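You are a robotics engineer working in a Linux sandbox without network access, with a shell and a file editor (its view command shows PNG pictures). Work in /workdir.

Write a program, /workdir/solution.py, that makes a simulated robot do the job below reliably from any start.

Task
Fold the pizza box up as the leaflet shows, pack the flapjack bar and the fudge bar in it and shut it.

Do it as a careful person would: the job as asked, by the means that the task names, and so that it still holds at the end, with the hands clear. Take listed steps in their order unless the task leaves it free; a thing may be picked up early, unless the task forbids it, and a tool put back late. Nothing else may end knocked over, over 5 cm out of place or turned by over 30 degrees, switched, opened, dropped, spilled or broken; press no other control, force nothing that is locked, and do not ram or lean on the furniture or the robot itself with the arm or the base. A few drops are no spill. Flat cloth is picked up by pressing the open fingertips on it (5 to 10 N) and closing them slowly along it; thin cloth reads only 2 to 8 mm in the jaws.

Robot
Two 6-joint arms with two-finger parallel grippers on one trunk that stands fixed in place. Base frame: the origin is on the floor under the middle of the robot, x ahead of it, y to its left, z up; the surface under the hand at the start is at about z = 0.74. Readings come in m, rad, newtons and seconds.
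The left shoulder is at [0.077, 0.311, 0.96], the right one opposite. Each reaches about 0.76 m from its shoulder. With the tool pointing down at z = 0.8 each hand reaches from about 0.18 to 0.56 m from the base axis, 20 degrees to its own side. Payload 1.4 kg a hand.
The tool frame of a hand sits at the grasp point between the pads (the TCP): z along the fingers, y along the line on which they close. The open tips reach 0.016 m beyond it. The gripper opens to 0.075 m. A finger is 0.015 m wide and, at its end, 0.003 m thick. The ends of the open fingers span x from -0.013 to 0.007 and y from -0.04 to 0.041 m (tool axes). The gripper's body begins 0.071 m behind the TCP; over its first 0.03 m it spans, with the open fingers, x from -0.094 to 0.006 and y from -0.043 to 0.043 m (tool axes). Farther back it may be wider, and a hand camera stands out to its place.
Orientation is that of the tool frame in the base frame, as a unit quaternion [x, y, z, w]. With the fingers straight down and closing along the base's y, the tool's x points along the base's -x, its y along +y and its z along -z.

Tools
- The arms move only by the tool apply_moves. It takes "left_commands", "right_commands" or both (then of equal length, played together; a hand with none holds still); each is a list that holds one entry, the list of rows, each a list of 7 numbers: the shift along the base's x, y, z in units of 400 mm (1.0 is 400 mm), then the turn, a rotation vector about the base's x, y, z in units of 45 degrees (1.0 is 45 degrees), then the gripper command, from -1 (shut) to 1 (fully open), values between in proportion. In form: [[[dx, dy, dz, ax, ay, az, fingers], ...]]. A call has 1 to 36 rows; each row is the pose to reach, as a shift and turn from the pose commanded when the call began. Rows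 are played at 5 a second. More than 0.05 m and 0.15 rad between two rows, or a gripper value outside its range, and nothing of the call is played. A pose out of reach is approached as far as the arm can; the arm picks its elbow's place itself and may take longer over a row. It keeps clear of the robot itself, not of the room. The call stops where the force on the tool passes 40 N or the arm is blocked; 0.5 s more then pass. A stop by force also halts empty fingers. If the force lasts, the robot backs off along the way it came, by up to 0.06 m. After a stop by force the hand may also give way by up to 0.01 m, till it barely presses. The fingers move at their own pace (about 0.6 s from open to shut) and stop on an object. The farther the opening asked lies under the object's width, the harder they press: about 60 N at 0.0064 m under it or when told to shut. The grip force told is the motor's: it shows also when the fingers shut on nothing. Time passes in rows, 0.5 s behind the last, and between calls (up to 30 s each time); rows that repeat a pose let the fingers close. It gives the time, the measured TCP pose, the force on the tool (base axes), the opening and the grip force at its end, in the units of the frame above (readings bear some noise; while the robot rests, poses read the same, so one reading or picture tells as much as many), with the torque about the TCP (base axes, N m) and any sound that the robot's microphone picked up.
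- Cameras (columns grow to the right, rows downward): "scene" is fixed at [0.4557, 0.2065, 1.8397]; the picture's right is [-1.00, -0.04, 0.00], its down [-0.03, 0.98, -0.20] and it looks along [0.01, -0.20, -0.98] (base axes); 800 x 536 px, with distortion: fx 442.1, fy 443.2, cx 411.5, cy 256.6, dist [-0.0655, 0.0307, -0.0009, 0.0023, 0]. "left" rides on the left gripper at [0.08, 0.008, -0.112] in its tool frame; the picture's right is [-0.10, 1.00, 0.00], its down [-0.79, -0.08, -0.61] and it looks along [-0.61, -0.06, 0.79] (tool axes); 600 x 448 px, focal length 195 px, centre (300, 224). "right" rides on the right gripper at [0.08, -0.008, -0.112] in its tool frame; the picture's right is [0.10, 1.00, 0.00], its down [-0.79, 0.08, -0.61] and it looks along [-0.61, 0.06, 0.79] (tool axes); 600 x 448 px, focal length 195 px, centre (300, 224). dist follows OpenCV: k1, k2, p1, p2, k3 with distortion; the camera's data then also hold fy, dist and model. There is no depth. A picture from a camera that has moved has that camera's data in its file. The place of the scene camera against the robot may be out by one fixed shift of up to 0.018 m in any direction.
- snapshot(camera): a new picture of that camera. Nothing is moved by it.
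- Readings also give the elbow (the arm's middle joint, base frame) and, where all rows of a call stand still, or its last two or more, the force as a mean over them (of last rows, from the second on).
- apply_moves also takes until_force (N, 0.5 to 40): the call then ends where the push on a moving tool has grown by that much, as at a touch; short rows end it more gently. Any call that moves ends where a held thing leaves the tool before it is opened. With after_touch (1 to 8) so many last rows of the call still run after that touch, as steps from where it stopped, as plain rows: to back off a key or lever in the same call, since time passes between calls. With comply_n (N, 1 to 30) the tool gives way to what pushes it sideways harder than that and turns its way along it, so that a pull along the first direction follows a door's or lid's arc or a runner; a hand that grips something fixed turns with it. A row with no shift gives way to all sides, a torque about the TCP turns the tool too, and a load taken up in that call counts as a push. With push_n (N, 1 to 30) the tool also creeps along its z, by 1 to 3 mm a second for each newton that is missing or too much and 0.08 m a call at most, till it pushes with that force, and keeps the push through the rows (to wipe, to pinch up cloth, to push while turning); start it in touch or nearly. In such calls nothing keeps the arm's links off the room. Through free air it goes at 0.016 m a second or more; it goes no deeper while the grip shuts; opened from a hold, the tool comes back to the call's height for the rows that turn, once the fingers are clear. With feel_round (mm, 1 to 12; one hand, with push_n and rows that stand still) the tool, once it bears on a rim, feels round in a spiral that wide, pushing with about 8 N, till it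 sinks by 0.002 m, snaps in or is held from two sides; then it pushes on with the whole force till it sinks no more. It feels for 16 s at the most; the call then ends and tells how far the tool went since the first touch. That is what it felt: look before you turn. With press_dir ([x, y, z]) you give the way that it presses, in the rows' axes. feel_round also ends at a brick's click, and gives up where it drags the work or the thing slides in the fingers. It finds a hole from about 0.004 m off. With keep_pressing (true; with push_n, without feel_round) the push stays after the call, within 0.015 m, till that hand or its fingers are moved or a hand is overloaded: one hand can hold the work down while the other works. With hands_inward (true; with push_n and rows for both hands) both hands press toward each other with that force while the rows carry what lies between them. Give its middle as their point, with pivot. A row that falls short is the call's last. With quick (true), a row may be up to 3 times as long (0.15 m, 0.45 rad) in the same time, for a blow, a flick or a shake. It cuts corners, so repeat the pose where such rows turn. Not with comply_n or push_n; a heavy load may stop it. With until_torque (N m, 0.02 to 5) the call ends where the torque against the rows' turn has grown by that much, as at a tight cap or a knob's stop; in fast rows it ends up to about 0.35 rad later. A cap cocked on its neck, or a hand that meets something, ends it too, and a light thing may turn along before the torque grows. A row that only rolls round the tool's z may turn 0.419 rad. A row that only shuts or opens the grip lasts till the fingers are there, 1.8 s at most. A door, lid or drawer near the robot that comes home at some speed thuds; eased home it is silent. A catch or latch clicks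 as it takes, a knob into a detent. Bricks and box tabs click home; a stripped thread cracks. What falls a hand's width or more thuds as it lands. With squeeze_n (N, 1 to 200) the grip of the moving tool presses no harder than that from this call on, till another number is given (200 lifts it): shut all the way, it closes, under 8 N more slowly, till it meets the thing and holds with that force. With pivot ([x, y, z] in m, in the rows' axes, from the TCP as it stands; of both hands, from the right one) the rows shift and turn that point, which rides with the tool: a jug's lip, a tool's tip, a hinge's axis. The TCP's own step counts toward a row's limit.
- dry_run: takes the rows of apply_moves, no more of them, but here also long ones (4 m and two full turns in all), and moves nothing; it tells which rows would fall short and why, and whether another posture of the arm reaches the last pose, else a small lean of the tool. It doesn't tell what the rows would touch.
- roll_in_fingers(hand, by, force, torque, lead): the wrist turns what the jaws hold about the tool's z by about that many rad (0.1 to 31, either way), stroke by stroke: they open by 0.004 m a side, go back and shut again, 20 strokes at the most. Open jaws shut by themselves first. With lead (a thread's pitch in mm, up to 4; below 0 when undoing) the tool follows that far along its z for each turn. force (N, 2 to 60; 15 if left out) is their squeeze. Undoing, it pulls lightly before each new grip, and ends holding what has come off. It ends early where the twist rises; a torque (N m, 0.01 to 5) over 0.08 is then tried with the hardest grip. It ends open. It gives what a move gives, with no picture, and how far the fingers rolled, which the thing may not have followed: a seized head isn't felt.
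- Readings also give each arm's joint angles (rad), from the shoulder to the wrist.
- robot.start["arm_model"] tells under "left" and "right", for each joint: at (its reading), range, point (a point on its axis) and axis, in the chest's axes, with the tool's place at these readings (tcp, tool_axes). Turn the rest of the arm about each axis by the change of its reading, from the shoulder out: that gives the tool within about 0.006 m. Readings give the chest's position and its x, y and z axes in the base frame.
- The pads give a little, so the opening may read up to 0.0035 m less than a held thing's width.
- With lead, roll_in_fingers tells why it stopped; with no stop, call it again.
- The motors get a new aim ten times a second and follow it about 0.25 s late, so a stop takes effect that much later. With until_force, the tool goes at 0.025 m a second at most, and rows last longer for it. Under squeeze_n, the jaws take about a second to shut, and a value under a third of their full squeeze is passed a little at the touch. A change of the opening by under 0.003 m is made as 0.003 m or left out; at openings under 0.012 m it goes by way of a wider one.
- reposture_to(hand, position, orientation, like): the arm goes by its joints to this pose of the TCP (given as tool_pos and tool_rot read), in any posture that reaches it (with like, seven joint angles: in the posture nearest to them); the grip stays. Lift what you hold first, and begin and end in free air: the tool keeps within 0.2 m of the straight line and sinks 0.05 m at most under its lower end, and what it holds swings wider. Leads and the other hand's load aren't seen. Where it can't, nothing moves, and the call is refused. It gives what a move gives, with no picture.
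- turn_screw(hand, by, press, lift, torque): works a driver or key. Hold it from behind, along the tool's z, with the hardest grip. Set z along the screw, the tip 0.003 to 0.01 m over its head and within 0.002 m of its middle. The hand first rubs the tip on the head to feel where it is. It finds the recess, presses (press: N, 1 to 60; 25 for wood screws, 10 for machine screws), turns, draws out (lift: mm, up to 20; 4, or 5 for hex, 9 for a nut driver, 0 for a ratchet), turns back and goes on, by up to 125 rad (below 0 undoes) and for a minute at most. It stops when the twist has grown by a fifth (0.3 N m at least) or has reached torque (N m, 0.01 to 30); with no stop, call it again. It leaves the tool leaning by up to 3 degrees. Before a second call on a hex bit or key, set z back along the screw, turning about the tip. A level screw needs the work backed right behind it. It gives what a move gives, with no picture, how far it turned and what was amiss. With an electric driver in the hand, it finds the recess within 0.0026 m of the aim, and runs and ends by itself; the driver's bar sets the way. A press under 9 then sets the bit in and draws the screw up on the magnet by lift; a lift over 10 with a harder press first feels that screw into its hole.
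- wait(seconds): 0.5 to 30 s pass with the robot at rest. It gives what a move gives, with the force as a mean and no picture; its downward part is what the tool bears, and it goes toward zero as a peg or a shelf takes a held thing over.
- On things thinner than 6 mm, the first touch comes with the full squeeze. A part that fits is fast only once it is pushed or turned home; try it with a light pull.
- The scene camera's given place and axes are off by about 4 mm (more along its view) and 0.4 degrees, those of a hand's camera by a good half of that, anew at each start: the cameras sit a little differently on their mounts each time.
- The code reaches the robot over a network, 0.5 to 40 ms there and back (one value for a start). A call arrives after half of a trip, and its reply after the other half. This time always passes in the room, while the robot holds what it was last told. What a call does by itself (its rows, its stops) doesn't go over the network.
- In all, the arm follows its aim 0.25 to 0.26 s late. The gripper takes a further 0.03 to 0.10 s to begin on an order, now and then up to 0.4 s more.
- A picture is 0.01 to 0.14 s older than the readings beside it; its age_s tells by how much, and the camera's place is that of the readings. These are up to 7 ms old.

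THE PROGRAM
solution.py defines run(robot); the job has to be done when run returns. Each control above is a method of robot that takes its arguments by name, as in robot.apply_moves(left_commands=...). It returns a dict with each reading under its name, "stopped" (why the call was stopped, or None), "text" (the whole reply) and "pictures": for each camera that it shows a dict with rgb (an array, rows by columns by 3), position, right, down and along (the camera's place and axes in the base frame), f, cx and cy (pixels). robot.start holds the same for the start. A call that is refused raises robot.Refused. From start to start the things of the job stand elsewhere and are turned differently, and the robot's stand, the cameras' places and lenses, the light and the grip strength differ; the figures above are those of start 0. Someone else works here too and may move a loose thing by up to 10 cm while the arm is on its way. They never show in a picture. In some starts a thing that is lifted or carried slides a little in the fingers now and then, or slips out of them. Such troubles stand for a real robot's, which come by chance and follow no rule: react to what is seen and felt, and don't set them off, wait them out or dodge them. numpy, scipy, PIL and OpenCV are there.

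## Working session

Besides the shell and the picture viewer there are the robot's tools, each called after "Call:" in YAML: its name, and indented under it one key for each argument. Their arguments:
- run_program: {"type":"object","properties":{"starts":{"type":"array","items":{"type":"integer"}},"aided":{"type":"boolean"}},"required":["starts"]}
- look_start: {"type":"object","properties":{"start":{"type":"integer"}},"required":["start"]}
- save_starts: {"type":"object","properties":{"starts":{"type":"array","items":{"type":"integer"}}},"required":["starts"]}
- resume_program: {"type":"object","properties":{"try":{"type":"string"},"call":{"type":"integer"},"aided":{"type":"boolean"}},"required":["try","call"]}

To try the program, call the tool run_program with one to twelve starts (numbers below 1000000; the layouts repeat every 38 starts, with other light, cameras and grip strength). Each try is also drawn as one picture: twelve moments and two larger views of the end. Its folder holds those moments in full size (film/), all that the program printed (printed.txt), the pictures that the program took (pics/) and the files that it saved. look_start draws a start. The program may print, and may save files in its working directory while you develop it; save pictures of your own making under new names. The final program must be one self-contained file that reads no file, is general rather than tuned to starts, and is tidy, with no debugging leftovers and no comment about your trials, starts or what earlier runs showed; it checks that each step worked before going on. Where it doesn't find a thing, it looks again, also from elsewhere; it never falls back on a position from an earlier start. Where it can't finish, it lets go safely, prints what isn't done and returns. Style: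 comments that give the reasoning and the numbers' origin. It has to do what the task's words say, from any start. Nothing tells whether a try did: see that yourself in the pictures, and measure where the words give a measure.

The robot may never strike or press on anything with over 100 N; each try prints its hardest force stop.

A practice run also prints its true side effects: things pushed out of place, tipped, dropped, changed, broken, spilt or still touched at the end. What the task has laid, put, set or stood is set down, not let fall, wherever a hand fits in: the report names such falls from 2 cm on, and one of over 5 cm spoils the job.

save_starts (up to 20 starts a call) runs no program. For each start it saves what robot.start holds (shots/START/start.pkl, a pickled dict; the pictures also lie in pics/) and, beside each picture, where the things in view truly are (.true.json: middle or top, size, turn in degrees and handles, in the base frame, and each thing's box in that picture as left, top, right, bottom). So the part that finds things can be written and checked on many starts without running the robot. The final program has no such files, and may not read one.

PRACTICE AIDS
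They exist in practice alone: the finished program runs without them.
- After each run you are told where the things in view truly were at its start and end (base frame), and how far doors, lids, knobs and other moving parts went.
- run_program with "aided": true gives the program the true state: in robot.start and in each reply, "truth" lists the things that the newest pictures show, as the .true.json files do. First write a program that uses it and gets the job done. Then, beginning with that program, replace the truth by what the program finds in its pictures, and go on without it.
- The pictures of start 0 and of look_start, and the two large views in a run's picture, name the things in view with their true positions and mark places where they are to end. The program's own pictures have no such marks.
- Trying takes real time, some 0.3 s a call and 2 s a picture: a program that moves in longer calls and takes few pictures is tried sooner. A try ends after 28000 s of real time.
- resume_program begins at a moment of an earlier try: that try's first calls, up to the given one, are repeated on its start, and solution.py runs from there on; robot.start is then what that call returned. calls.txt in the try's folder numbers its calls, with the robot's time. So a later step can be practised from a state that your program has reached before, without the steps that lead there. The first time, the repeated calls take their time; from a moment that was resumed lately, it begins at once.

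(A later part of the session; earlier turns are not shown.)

```bash
cd /workdir; ls; wc -c src/*.py dev/dbg.py; ls dev | head -100; nproc
```

```text
dev
pics
runs
shots
solution.py
src
start0
view
  4073 src/a_base.py
  3035 src/b_box.py
 10022 src/c_see.py
  5933 src/c_tour.py
  4873 src/d_est.py
  4154 src/d_room.py
 11417 src/e_move.py
  6329 src/e_watch.py
 24294 src/f_fold.py
  6329 src/g_place.py
  8022 src/h_lid.py
  7389 src/i_bars.py
  4613 src/j_job.py
  6105 dev/dbg.py
106588 total
bench.py
bound.pkl
brief.sh
chain.py
ck.py
dbg.py
dry.py
e.py
ed.py
fit.py
geo.py
layouts.pkl
leaf.py
lib.py
map0.log
map0.pkl
map1.log
map1.pkl
maps.py
mk.sh
model.py
mont.py
off.py
sh.sh
show.sh
src_069
src_old
sum.sh
t1.py
t10.py
t11.py
t12.py
t13.py
t14.py
t15.py
t16.py
t17.py
t18.py
t19.py
t2.py
t20.py
t21.py
t22.py
t23.py
t24.py
t25.py
t26.py
t27.py
t28.py
t29.py
t3.py
t4.py
t5.py
t6.py
t7.py
t8.py
t9.py
tile.py
tmpl.py
top.py
true.py
undef.py
2
```

```bash
cd /workdir; cat src/a_base.py src/b_box.py
```

```text
import copy
import re
from collections import Counter, namedtuple
from contextlib import suppress

import numpy as np
import cv2
from scipy.spatial.distance import cdist
from scipy.spatial.transform import Rotation

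X, Y, Z = np.eye(3)
TABLE = 740.0


def turn(vec):
    """Rotation matrix of a rotation vector in radians."""
    return cv2.Rodrigues(np.array(vec, float))[0]


def rot(axis, degrees):
    return turn(np.asarray(axis, float) * np.radians(degrees))


def rotvec(R):
    return Rotation.from_matrix(R).as_rotvec()


def unit(v):
    return np.asarray(v, float) / (np.linalg.norm(v) + 1e-12)


def cross(a, b):
    return np.array([a[1] * b[2] - a[2] * b[1], a[2] * b[0] - a[0] * b[2], a[0] * b[1] - a[1] * b[0]])


def heading(degrees):
    return np.array([np.cos(np.radians(degrees)), np.sin(np.radians(degrees)), 0.0])


def azimuth(v):
    return np.degrees(np.arctan2(v[1], v[0]))


def wrap(degrees):
    return (degrees + 180) % 360 - 180


def ramp(x, a, b):
    t = np.clip((x - a) / (b - a), 0, 1)
    return t * t * (3 - 2 * t)


# ---------------------------------------------------------------- the arms
# Link lengths and joint ranges are those of robot.start["arm_model"].
HANDS = ('left', 'right')
SIDE = {'left': 1, 'right': -1}
UPPER, FORE, FORE_BEND, WRIST = 264.0, 252.3, 0.2401, 73.7
TOOL = np.array([44.0, 0.0, 166.6])
Q_LOW = np.array([-2.58, -1.536, 0.40, -1.536, 0.035, -2.059])
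Q_HIGH = np.array([2.58, 2.059, 3.054, 1.536, 3.107, 2.059])
TIP = np.array([4.0, 0.0, 16.0])
OPEN = 75.0


def shoulder(hand):
    return np.array([60.0, 300.0 * SIDE[hand], 960.0])


def forward(hand, q):
    """TCP, tool axes, and a point on and the axis of each joint."""
    s = -SIDE[hand]
    out = np.array([np.cos(s * q[0]), np.sin(s * q[0]), 0.0])
    side = np.array([-out[1], out[0], 0.0])

    def link(a):
        return np.sin(a) * out + np.cos(a) * Z

    p0 = shoulder(hand)
    p1 = p0 + 20 * out
    p2 = p1 + UPPER * link(q[1])
    p3 = p2 + FORE * link(q[1] + q[2] - FORE_BEND)
    a = q[1] + q[2] + q[3]
    p4 = p3 + WRIST * link(a)
    x0 = link(a + np.pi / 2)
    b, c = s * (q[4] - np.pi / 2), s * q[5]
    z = np.cos(b) * link(a) - np.sin(b) * side
    y0 = np.cos(b) * side + np.sin(b) * link(a)
    R = np.array([np.cos(c) * x0 + np.sin(c) * y0, np.cos(c) * y0 - np.sin(c) * x0, z]).T
    return p4 + R @ TOOL, R, np.array([p0, p1, p2, p3, p4, p4]), np.array([s * Z, side, side, side, s * x0, s * z])


def inverse(hand, p, R):
    """Joint angles for a TCP pose, elbow up; out of reach, the elbow comes out straight."""
    s = -SIDE[hand]
    w = p - R @ TOOL - shoulder(hand)
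    az = np.arctan2(w[1], w[0])
    out = np.array([np.cos(az), np.sin(az), 0.0])
    z = R[:, 2]
    b = np.arcsin(np.clip(z[1] * out[0] - z[0] * out[1], -1, 1))
    a = np.arctan2(z @ out, z[2]) % (2 * np.pi)
    r, h = np.hypot(w[0], w[1]) - 20 - WRIST * np.sin(a), w[2] - WRIST * np.cos(a)
    e = np.arccos(np.clip((r * r + h * h - UPPER ** 2 - FORE ** 2) / (2 * UPPER * FORE), -1, 1))
    q1 = np.arctan2(r, h) - np.arctan2(FORE * np.sin(e), UPPER + FORE * np.cos(e))
    x0 = np.cos(a) * out - np.sin(a) * Z
    c = np.arctan2(R[:, 0] @ cross(z, x0), R[:, 0] @ x0)
    return np.array([s * az, q1, e + FORE_BEND, a - q1 - e - FORE_BEND, np.pi / 2 - s * b, s * c])


def joint_margin(q):
    return float(np.minimum(q - Q_LOW, Q_HIGH - q).min())


def weight_torque(points, axes, R):
    """Torque (N m) of the links' weight on joints 2 to 5, from rough link masses."""
    torque = np.zeros(6)
    for kg, at, n in ((1.3, (points[1] + points[2]) / 2, 2), (1.0, (points[2] + points[3]) / 2, 3),
                      (0.45, points[4], 4), (0.9, points[4] + 70 * R[:, 2], 5)):
        d = at - points[:n]
        torque[:n] -= 9.81e-3 * kg * (axes[:n, 0] * d[:, 1] - axes[:n, 1] * d[:, 0])
    return torque[1:5]


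def pointing(az, tilt=0.0, roll=0.0):
    """Tool axes: fingers leaning `tilt` degrees from straight down toward azimuth `az`, then rolled."""
    return rot(Z, az) @ rot(Y, -tilt) @ np.diag([-1.0, 1.0, -1.0]) @ rot(Z, -roll)
THICK=2.6
def mirror(poly): return [(u,-v) for u,v in poly][::-1]
def sym(half): return half+mirror(half)
_side=[(88.2,86.6),(88.2,139.6),(-88.2,139.6),(-88.2,86.6)]
_ear=[(88.2,89.5),(148.2,89.5),(148.2,127),(129.5,137),(88.2,137)]
_bear=[(-u,v) for u,v in _ear][::-1]
_wing=[(-150,82),(-153,93),(-163,105),(-180,119),(-199,127.3),(-294,127.3),(-309,82)]
# name: parent, point on hinge, direction away from parent, outline
PANELS={
 'base':(None,(0,0),(1,0),sym([(91.6,86.6),(-91.6,86.6)])),
 'front':('base',(91.6,0),(1,0),sym([(144.6,87),(91.6,87)])),
 'top':('front',(144.6,0),(1,0),sym([(151.5,83.5),(144.6,83.5)])),
 'inner':('top',(151.5,0),(1,0),sym([(203.8,81),(151.5,83.5)])),
 'back':('base',(-91.6,0),(-1,0),sym([(-91.6,87),(-144.6,87)])),
 'lid':('back',(-144.6,0),(-1,0),sym([(-144.6,82),(-317.6,82)])),
 'flap':('lid',(-317.6,0),(-1,0),sym([(-317.6,77),(-362.5,64.5)])),
}
for _n,_f,_s in(('+',list,1),('-',mirror,-1)):
    PANELS['side'+_n]=('base',(0,86.6*_s),(0,_s),_f(_side))
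    PANELS['fear'+_n]=('side'+_n,(88.2,0),(1,0),_f(_ear))
    PANELS['bear'+_n]=('side'+_n,(-88.2,0),(-1,0),_f(_bear))
    PANELS['wing'+_n]=('lid',(0,82*_s),(0,_s),_f(_wing))
NAMES=list(PANELS); HINGES=NAMES[1:]
def frames(ang):
    "pose of each panel in box frame (mm); flat coordinates have z=0 in the card's middle"
    F={'base':(np.eye(3),np.array([0,0,THICK/2]))}
    for n in HINGES:
        par,p,d,_=PANELS[n]; a=np.radians(ang.get(n,0)); c,s=np.cos(a),np.sin(a)
        d=np.array([*d,0.]); z=np.array([0,0,1.]); p=np.array([*p,0.])
        R=np.eye(3)+(c-1)*(np.outer(d,d)+np.outer(z,z))+s*(np.outer(z,d)-np.outer(d,z))
        Rp,tp=F[par]; F[n]=(Rp@R,tp+Rp@(p-R@p))
    return F
def _samples(step=5.):
    out=[]
    for i,n in enumerate(NAMES):
        P=np.array(PANELS[n][3],float)
        for a,b in zip(P,np.roll(P,-1,0)):
            L=np.linalg.norm(b-a); t=(b-a)/L; k=max(1,int(L/step))
            for s in (np.arange(k)+0.5)/k: out.append([i,*(a+(b-a)*s),t[0],t[1]])
    return np.array(out)
SAMP=_samples()
POLY=[np.array(PANELS[n][3],float) for n in NAMES]
def cam_of(pic):
    return np.array(pic['position'],float),_ortho(np.c_[pic['right'],pic['down'],pic['along']])
def _ortho(R):
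    U,_,V=np.linalg.svd(R); return U@V
def pix(pic,d):
    z=np.maximum(d[...,2],1e-6); x=d[...,0]/z; y=d[...,1]/z
    if 'dist' in pic:
        k1,k2,p1,p2,k3=pic['dist']; r2=np.minimum(x*x+y*y,2); k=1+k1*r2+k2*r2*r2+k3*r2**3
        x,y=x*k+2*p1*x*y+p2*(r2+2*x*x),y*k+p1*(r2+2*y*y)+2*p2*x*y
    return np.stack([pic['f']*x+pic['cx']-0.5,pic.get('fy',pic['f'])*y+pic['cy']-0.5],-1)
def hits(F,o,D):
    "ray parameter at which rays o+t*D meet each panel (inf: miss)"
    out=np.full((len(NAMES),len(D)),np.inf)
    for i,n in enumerate(NAMES):
        R,t=F[n]; ol=(o-t)@R; Dl=D@R; s=-ol[2]/np.where(abs(Dl[:,2])<1e-9,1e-9,Dl[:,2])
        q=ol[:2]+s[:,None]*Dl[:,:2]; P=POLY[i]; E=np.roll(P,-1,0)-P
        ins=((q[:,None,1]-P[:,1])*E[:,0]-(q[:,None,0]-P[:,0])*E[:,1]>=0).all(1)&(s>0)
        out[i,ins]=s[ins]
    return out
```

```bash
cd /workdir; cat src/e_move.py src/e_watch.py
```

```text
FRICTION=np.radians([0.27,0.8,0.5,0.4,0.47,0.45])
STIFF=np.array([80,80,80,40,10,10.])
OTHER={'left':'right','right':'left'}
class Stuck(Exception):
    """A step can't go on as planned."""
class Lost(Stuck):
    """The box isn't where or as it was believed to be."""
class Pt:
    """A way point: tool point `at` is at p; R tool axes; w opening; f force the tool is to put on things; grip: opening asked for"""
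    def __init__(s,p,R,w,at=TIP,f=(0,0,0),grip=None):
        s.R=R; s.w=w; s.at=np.array(at,float); s.f=np.array(f,float); s.tcp=np.array(p,float)-R@s.at; s.grip=w if grip is None else grip
    def point(s,at=None): return s.tcp+s.R@(s.at if at is None else at)
    def but(s,shift=(0,0,0),w=None,f=None,grip=None):
        return Pt(s.point()+shift,s.R,s.w if w is None else w,s.at,s.f if f is None else f,grip if grip is not None or w is not None else s.grip)
def finger(sign,w): return TIP+[0,sign*w/2,0]
def between(a,b,step,spin=6.):
    pa,pb=a.point(b.at),b.point(); d=rotvec(b.R@a.R.T)
    n=max(1,int(np.ceil(max(np.linalg.norm(pb-pa)/step,np.linalg.norm(b.tcp-a.tcp)/36,np.degrees(np.linalg.norm(d))/spin,np.linalg.norm(b.f-a.f)/6,abs(b.w-a.w)/max(step*1.5,6))-1e-6)))
    return [Pt(pa+(pb-pa)*t,turn(d*t)@a.R,a.w+(b.w-a.w)*t,b.at,a.f+(b.f-a.f)*t,a.grip+(b.grip-a.grip)*t) for t in np.arange(1,n+1)/n]
def pose_of(h,q,w): return Pt(*forward(h,q)[:2],w,np.zeros(3))
def rest_pose(h,swing=20): return Pt(shoulder(h)+heading(swing*SIDE[h])*215+Z*15,pointing(swing*SIDE[h]),OPEN)
def pressing(h,q,pt):
    """How far the joints' aims must lie beyond q, so that the soft arm puts the way point's force on things."""
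    p,R,pts,ax=forward(h,q); return np.cross(ax,p+R@pt.at-pts)@pt.f/1000/STIFF
def span(q): return (UPPER+FORE)*np.cos((q[2]-FORE_BEND)/2)
def ease(q,stretch):
    """Room left in the joints, in mm of the same worth as clearance. The wrist sags by some degrees, and the arm gives way when more than 502 mm are asked for between shoulder and wrist."""
    return float(min(150*min((np.minimum(q-Q_LOW,Q_HIGH-q)-[0.05,0.05,0,0.1,0.15,0.1]).min(),2.45-q[2]),2*(502-span(q)-stretch)))
MOST_LAG=0.17
SHORT=r'(left|right) hand out of reach[^:]*: row (\d+).*?short by ([\d.]+) m and ([\d.]+) rad'
class Body:
    def __init__(s,robot):
        s.robot=robot; s.last=robot.start; s.est=Belief(robot.start); s.room=None
        s.cmd={h:s.read(h) for h in HANDS}; s.aim={h:s.here(h) for h in HANDS}
        s.lead={h:np.zeros(6) for h in HANDS}; s.bias={h:np.zeros(6) for h in HANDS}; s.fric={h:FRICTION.copy() for h in HANDS}
        s.q={h:inverse(h,*s.read(h)) for h in HANDS}; s.lost=set(); s.holding={}; s.clicks=0
        s.tries=Counter(); s.packed={}; s.locked=False; s.doubts=s.outcomes=(); s.checked=False; s.stretch={h:0. for h in HANDS}
    def read(s,h): return np.array(s.last[h+'_tool_pos'])*1000,Rotation.from_quat(s.last[h+'_tool_rot']).as_matrix()
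    def width(s,h): return s.last[h+'_width']*1000
    def here(s,h):
        p,R=s.est.true(h,*s.read(h)); return Pt(p,R,min(s.width(h),OPEN),np.zeros(3))
    def balls(s,h,pt=None):
        pt=pt or s.aim[h]; return arm_balls(h,inverse(h,pt.tcp,pt.R),pt.w)
    def bulk(s,h,*pts):
        """An arm as an obstacle to the other one. The robot's own check goes by the poses that are asked for, so these count too."""
        pts=pts or [s.aim[h]]
        return obstacle(*(s.balls(h,pt) for pt in pts),*(arm_balls(h,(q:=inverse(h,pt.tcp,pt.R))+pressing(h,q,pt),pt.w) for pt in pts if np.linalg.norm(pt.f)>5))
    def spare(s,h,pt,card,touch=None,other=None,bar=None):
        q=inverse(h,pt.tcp,pt.R); room=ease(q,s.stretch[h])
        if room<-15: return room-max(0,np.linalg.norm(forward(h,q)[0]-pt.tcp))
        if np.linalg.norm(pt.f)>5:
            lag=pressing(h,q,pt); P=arm_balls(h,q+lag,pt.w); room=min(room,500*(MOST_LAG-abs(lag[1])),(beyond(P,CHEST[None])[:,0]-RADII)[BIG].min()-4,np.inf if other is None else apart(P,other)-14)
        return min(room,s.room.spare(arm_balls(h,q,pt.w),card,touch,other,bar))
    def path(s,h,pts,step=30.,spin=6.):
        out=[s.aim[h]]
        for p in pts: out+=between(out[-1],p,step,spin)
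        return out[1:]
    def row(s,h,pt):
        q=s.est.joints(h,pt.tcp,pt.R); s.lead[h]=np.clip(s.lead[h]+(q-s.q[h])/0.003,-1,1); s.q[h]=q
        lag=pressing(h,q,pt); lag/=max(abs(lag[1])/(MOST_LAG-0.008),1)
        p,R,_,_=forward(h,np.clip(q+lag+s.fric[h]*s.lead[h]+s.bias[h],Q_LOW+0.02,Q_HIGH-0.02))
        return p,R,pt
    def play(s,paths,free=False,again=0,carry_on=False,**kw):
        rows={h:[s.row(h,p) for p in v] for h,v in paths.items()}; n=max(len(v) for v in rows.values())
        rows={h:v+v[-1:]*(n-len(v)) for h,v in rows.items()}
        i=shortfalls=0
        while i<n:
            out=[]; index=[]; prev={h:s.cmd[h] for h in rows}
            while i<n:
                d={h:(rows[h][i][0]-prev[h][0],rotvec(rows[h][i][1]@prev[h][1].T)) for h in rows}
                k=int(max(max(np.linalg.norm(a)/48,np.linalg.norm(b)/0.144) for a,b in d.values()))+1
                if out and (len(out)+k>36 or any(np.trace(rows[h][i][1]@s.cmd[h][1].T)<-0.7 for h in rows)): break
                for t in np.arange(1,k+1)/k: out.append({h:(prev[h][0]+d[h][0]*t,turn(d[h][1]*t)@prev[h][1],rows[h][i][2]) for h in rows})
                prev={h:rows[h][i][:2] for h in rows}; index+=[i]*k; i+=1
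            args={h+'_commands':[[[*((r[h][0]-s.cmd[h][0])/400).tolist(),*(rotvec(r[h][1]@s.cmd[h][1].T)/(np.pi/4)).tolist(),float(np.clip(2*r[h][2].grip/OPEN-1,-1,1))] for r in out]] for h in rows}
            was={h:s.read(h) for h in rows}
            s.last=s.robot.apply_moves(**args,**kw); s.note()
            short={h:(int(k),1000*float(far),float(turned)) for h,k,far,turned in re.findall(SHORT,s.last['text'])}
            end=min([len(out)]+[k for k,_,_ in short.values()])
            for h in rows:
                before=out[end-2][h] if end>1 else s.cmd[h]; s.cmd[h]=out[end-1][h][:2]; s.aim[h]=out[end-1][h][2]; p,R=s.read(h)
                s.est.moved(h,np.linalg.norm(p-was[h][0])/120+np.linalg.norm(rotvec(R@was[h][1].T))/0.7+0.03)
                if h in short:
                    s.lost.add(h); (p,R),(_,far,turned)=s.cmd[h],short[h]
                    s.cmd[h]=(p+unit(before[0]-p)*far,turn(unit(rotvec(before[1]@R.T))*turned)@R)
            if s.last['stopped']:
                for h in rows: s.cmd[h]=s.read(h); s.halt(h)
                at=re.search(r'row (\d+)',s.last['stopped'])
                if not(again and at and ('limit' in s.last['stopped'] or carry_on and 'left the tool' in s.last['stopped'])): return False
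                again-=1; i=index[min(int(at.group(1)),len(index))-1]
            elif short:
                shortfalls+=1; i=index[end-1]+1
                if shortfalls>10 or max(far for _,far,_ in short.values())>(25 if i==n else 50):
                    for h in rows: s.halt(h)
                    raise Stuck('an arm cannot follow its way')
        if free:
            for h in rows:
                if h in s.lost or np.linalg.norm(s.read(h)[0]-forward(h,s.q[h])[0])>25: s.resync(h); continue
                e=np.clip(s.q[h]-inverse(h,*s.read(h)),-0.02,0.02); e[1:4]*=ramp(s.q[h][2],0.6,1.0)
                s.bias[h]+=0.25*e; s.fric[h]=np.clip(s.fric[h]+0.2*e*s.lead[h],0.4*FRICTION,2*FRICTION)
        return True
    def halt(s,h):
        """Take the pose where the hand has stopped as its aim."""
        grip=s.aim[h].grip; s.aim[h]=s.here(h); s.aim[h].grip=grip; s.q[h]=inverse(h,*s.read(h)); s.lead[h]*=0
    def note(s): s.clicks+=s.last['text'].count('click')
    def wait(s,seconds): s.last=s.robot.wait(seconds=seconds); s.note()
    def go(s,h,*pts,step=30.,spin=6.,**kw): return s.play({h:s.path(h,pts,step,spin)},**kw)
    def resync(s,h):
        """After a stop the robot's commanded pose is unknown; a move by the joints sets it anew."""
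        p,R,_=s.row(h,s.aim[h])
        try: s.last=s.robot.reposture_to(hand=h,position=(p/1000).tolist(),orientation=Rotation.from_matrix(R).as_quat().tolist(),like=list(s.last[h+'_joint angles']))
        except s.robot.Refused: return
        s.cmd[h]=(p,R); s.lost.discard(h); s.note()
    def route(s,h,goal):
        """Poses that lead by the joints from the present pose to the goal, directly or over higher ones, and their clearance."""
        start=s.aim[h]; card=Card(s.est.box()); other=s.bulk(OTHER[h]); ik=lambda p:inverse(h,p.tcp,p.R)
        a,z=ik(start),ik(goal); home=ik(rest_pose(h))
        def raised(q,by): return q+np.array([0,-0.3,0.05,0.05,0,0])*by
        def tucked(q): return np.r_[q[0],home[1:5],q[5]]
        vias=[[],[raised((a+z)/2,0.5)]]+[[raised(a,k),raised(z,k)] for k in(0.35,0.8,1.4)]+[[raised(a,k),tucked(a),tucked(z),raised(z,k)] for k in(0,0.4,0.9)]+[[raised(a,k),home,raised(z,k)] for k in(0,0.4,0.9)]
        best=(-np.inf,None); ends=[s.spare(h,p,card,None,other) for p in(start,goal)]
        for via in vias:
            qs=[a]
            for q in via+[z]:
                n=int(max(abs(q-qs[-1])/[0.07,0.07,0.09,0.12,0.12,0.135]))+1; qs+=list(np.linspace(qs[-1],q,n+1)[1:])
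            k=np.arange(len(qs)); ws=start.w+(goal.w-start.w)*np.minimum(k/min(k[-1],5),1)
            need=np.minimum(14,np.minimum(ends[0]-2+3*k,ends[1]-2+3*k[::-1]))
            lack=min(min(s.room.spare(arm_balls(h,q,w),card,None,other)-m,300*joint_margin(q)) for q,w,m in zip(qs,ws,need))
            if lack>best[0]: best=(lack,[pose_of(h,q,w) for q,w in zip(qs[1:-1],ws[1:-1])]+[goal])
            if lack>=0: break
        return best
    def at_rest(s,h): return np.linalg.norm(s.aim[h].tcp-rest_pose(h).tcp)<5
    def travel(s,h,goal):
        if h in s.lost and s.here(h).point(TIP)[2]>TABLE+25: s.halt(h); s.resync(h)
        lack,pts=s.route(h,goal)
        if lack<-14 and not s.at_rest(OTHER[h]) and not s.aim[OTHER[h]].f.any():
            s.play({OTHER[h]:s.route(OTHER[h],rest_pose(OTHER[h]))[1]}); lack,pts=s.route(h,goal)
        if lack<-14: raise Stuck('no clear way for the %s arm'%h)
        return s.play({h:pts},free=True,squeeze_n=200)
    def gauge(s):
        """How much farther than the true reach each arm's motors must go, by what the pictures have told of its errors."""
        q=np.array([0.2,1.0,1.0,0.95,1.57,0]); s.stretch={h:span(s.est.joints(h,*forward(h,q)[:2]))-span(q) for h in HANDS}
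    def look(s,name):
        r=s.robot.snapshot(camera=name); tell(r)
        vw=s.est.view(name,r['pictures'][name],None if name=='scene' else s.read(name)); vw.room=s.room
        for h in HANDS: vw.hide(s.balls(h,s.here(h)),RADII*np.where(DEPTH>200,0.85,1))
        return vw
DICE=np.random.default_rng(0)
def search(score,*ranges,draws=150):
    """The best arguments for score(): random draws from the ranges (lists are choices), then smaller and smaller steps from the best."""
    dice=DICE
    def draw(near=None,size=1):
        return [(r[dice.integers(len(r))] if near is None else near[i]) if isinstance(r,list) else dice.uniform(*r) if near is None
                else float(np.clip(near[i]+dice.normal()*size*(r[1]-r[0]),*r)) for i,r in enumerate(ranges)]
    found=sorted(((score(*x),x) for x in(draw() for _ in range(draws))),key=lambda f:-f[0])[:3]
    for k in range(draws):
        i=k%3 if k<draws//2 else int(np.argmax([f[0] for f in found])); x=draw(found[i][1],0.15*(1-k/draws)+0.015); v=score(*x)
        if v>found[i][0]: found[i]=(v,x)
    return max(found,key=lambda f:f[0])
# ---------------------------------------------------------------- keeping track of the box
CAMERA,GAZE=np.array([80.,0,-112]),unit([-0.2,0,0.98])
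def place_of(st): return np.array([*st.c[:2],azimuth(st.R[:,0])])
def placed(st,place): return State([*place[:2],TABLE],rot(Z,place[2]),st.ang)
def way(a,b):
    """The change of place and heading from a to b."""
    return np.array([b[0]-a[0],b[1]-a[1],wrap(b[2]-a[2])])
def leaning(h,p,tilt,side,roll):
    """Tool axes at p: fingers tilted away from the shoulder, tilted sideways, and rolled."""
    az=azimuth(p-shoulder(h)); return rot(heading(az),side)@pointing(az,tilt,roll)
def observe(b,camera,steady=True,options=({},)):
    """Take a picture and bring the belief up to date. Each option gives the ranges that some creases may now have; the one that fits best is taken.
    With `steady`, a box that has moved ends the step, whose plan no longer holds."""
    before=b.est.box(); vw=b.vw=b.look(camera); prior=b.est; prior.loosen(creases=0.7); found=[]
    for wide in(False,True):
        for ranges in(*options,*(d for d in b.doubts if d not in options)):
            est=copy.deepcopy(prior)
            for name,(low,high) in ranges.items(): est.expect(name,(low+high)/2,(high-low)/4.5+1)
            if wide: est.loosen(place=15,yaw=5,creases=5)
            seen=est.see(vw,(30,20,12,8,5,4,3),tries=8) if wide else est.see(vw)
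            found.append((vw.score if seen else -1e6*(1+(seen is False))-len(found),seen,est))
            if seen and vw.share>0.8 and vw.miss<0.12*vw.count: break
        _,seen,b.est=max(found,key=lambda f:f[0])
        if seen is not False: break
    record(b,vw,seen); st=b.est.box()
    if seen is False: raise Lost('the box is not as expected')
    if steady and np.linalg.norm(way(place_of(before),place_of(st))*[1,1,3])>25: raise Stuck('the box has moved')
    if steady and max(abs(st.ang[n]-before.ang[n]) for n in HINGES)>25: raise Stuck('a crease has given way')
    return st
def go_to_view(b,h,target,rolls=(-100,100),eyes=()):
    """Bring the hand's camera to where the target shows above the fingers, away from the places in `eyes`."""
    card=Card(b.est.box()); other=b.bulk(OTHER[h])
    def pose(dx,dy,z,*lean):
        p=np.array([target[0]+dx,target[1]+dy,TABLE+z]); return Pt(p,leaning(h,p,*lean),OPEN)
    def score(*x):
        pt=pose(*x); eye=pt.point(CAMERA); sight=(target-eye)@pt.R; off=np.degrees(np.arccos(np.clip(unit(sight)@GAZE,-1,1)))
        novel=min([np.linalg.norm(eye-e) for e in eyes]+[150])
        return min(b.spare(h,pt,card,None,other),22)-0.25*max(off-8,0)-0.04*abs(np.linalg.norm(sight)-220)-0.05*np.hypot(*x[3:5])+0.08*novel
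    b.travel(h,pose(*search(score,(-170,170),(-170,170),(80,190),(-15,45),(-25,25),rolls)[1]))
def panel_middle(st,name):
    R,t=st.frames()[name]; return t+R[:,:2]@POLY[NAMES.index(name)].mean(0)
def review(b,h):
    """See which of the outcomes (options as for observe) a step has had; look from elsewhere while a crease is unclear."""
    options=b.outcomes or({},); b.est.loosen(place=6,yaw=2,creases=1.5); eyes=[]; st=observe(b,h,False,options); b.outcomes=()
    for _ in range(4):
        unsure=[n for n in options[0] if b.est.doubt(n)>(4 if len(eyes)<2 else 7) and n!='top']
        if not unsure: break
        eyes.append(b.vw.p); go_to_view(b,h,panel_middle(st,max(unsure,key=b.est.doubt)),eyes=eyes); st=observe(b,h,False)
    return st
def take_stock(b):
    """See what has come of a step that was broken off."""
    target=panel_middle(b.est.box(),next(iter(b.outcomes[0]),'base')); h='left' if target[1]>0 else 'right'
    b.travel(OTHER[h],rest_pose(OTHER[h])); go_to_view(b,h,target); b.est.loosen(place=10,yaw=4); review(b,h)
def scene_views(b):
    """Pictures of the scene camera, with the arms swung further aside each time, as they may hide what is looked for."""
    for swing in(20,65,-10):
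        for h in HANDS:
            pt=rest_pose(h,swing)
            if np.linalg.norm(b.aim[h].tcp-pt.tcp)>5: b.go(h,pt,free=True)
        yield b.look('scene')
def calibrate(b,hands=HANDS):
    """Two pictures of the box with the wrist rolled either way tell a hand's errors from its camera's."""
    views=[]
    for h in hands:
        for rolls in((-75,-30),(30,75)):
            st=b.est.box(); go_to_view(b,h,st.c+st.R[:,0]*(50 if h=='left' else -60),rolls); seen=b.est.see(vw:=b.look(h),(30,20,12,8,5,4,3),tries=10); record(b,vw,seen); views.append(vw)
        b.travel(h,rest_pose(h))
    return views
def survey(b):
    """Find the blank, the bars, the leaflet and the table's edge."""
    finders={'blank':(0.6,lambda vw:find_box(vw,b.est.box(),np.arange(0,360,8))),'leaflet':(0.9,find_leaflet),**{n:(0.5,lambda vw,n=n:find_bar(vw,n)) for n in BARS}}
    found={n:(-np.inf,) for n in finders}; views=[]; b.est.locate((400,-130,0),30)
    for vw in scene_views(b):
        views.append(vw)
        for n,(enough,find) in finders.items():
            if found[n][0]<enough: found[n]=max(found[n],find(vw))
        if all(found[n][0]>=finders[n][0] for n in finders): break
    log('survey',len(views),*('%s %.2f %s'%(n[:4],v[0],I(v[1:])) for n,v in found.items()))
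    if found['blank'][0]<0.15: raise Stuck('the blank was not found')
    views+=[b.look(h) for h in HANDS]; b.est.locate(found['blank'][1:],8)
    b.room=Room(find_edge(views)[1:],found['leaflet'][1:],{n:found[n][1:] for n in BARS if found[n][0]>0.25})
    b.est.see(views[-3]); record(b,views[-3],None); views=views[:-2]+calibrate(b); b.room.edge=find_edge(views)[1:]; log('edge',I(b.room.edge))
def refind(b):
    """With the arms out of the way, find the box wherever it has got to, then see it from near."""
    st=b.est.box(); best=(-np.inf,)
    for vw in scene_views(b):
        for ranges in(*(b.outcomes or[{}]),*b.doubts):
            guess=st.copy(); guess.ang.update({n:np.mean(r) for n,r in ranges.items()})
            best=max(best,(*find_box(vw,guess,place_of(st)[2]+np.arange(-48,49,8)),ranges),key=lambda f:f[0])
        if best[0]>0.5: break
    log('refind %.2f'%best[0],I(best[1:4]),best[4])
    for n,free in zip(HINGES,b.est.free):
        low,high=best[4].get(n,(st.ang[n]-7,st.ang[n]+7))
        if free and abs(low+high)>6: b.est.expect(n,(low+high)/2,(high-low)/4.5+1)
    if best[0]>0.1: b.est.locate(best[1:4],8)
    calibrate(b,['right'])
```

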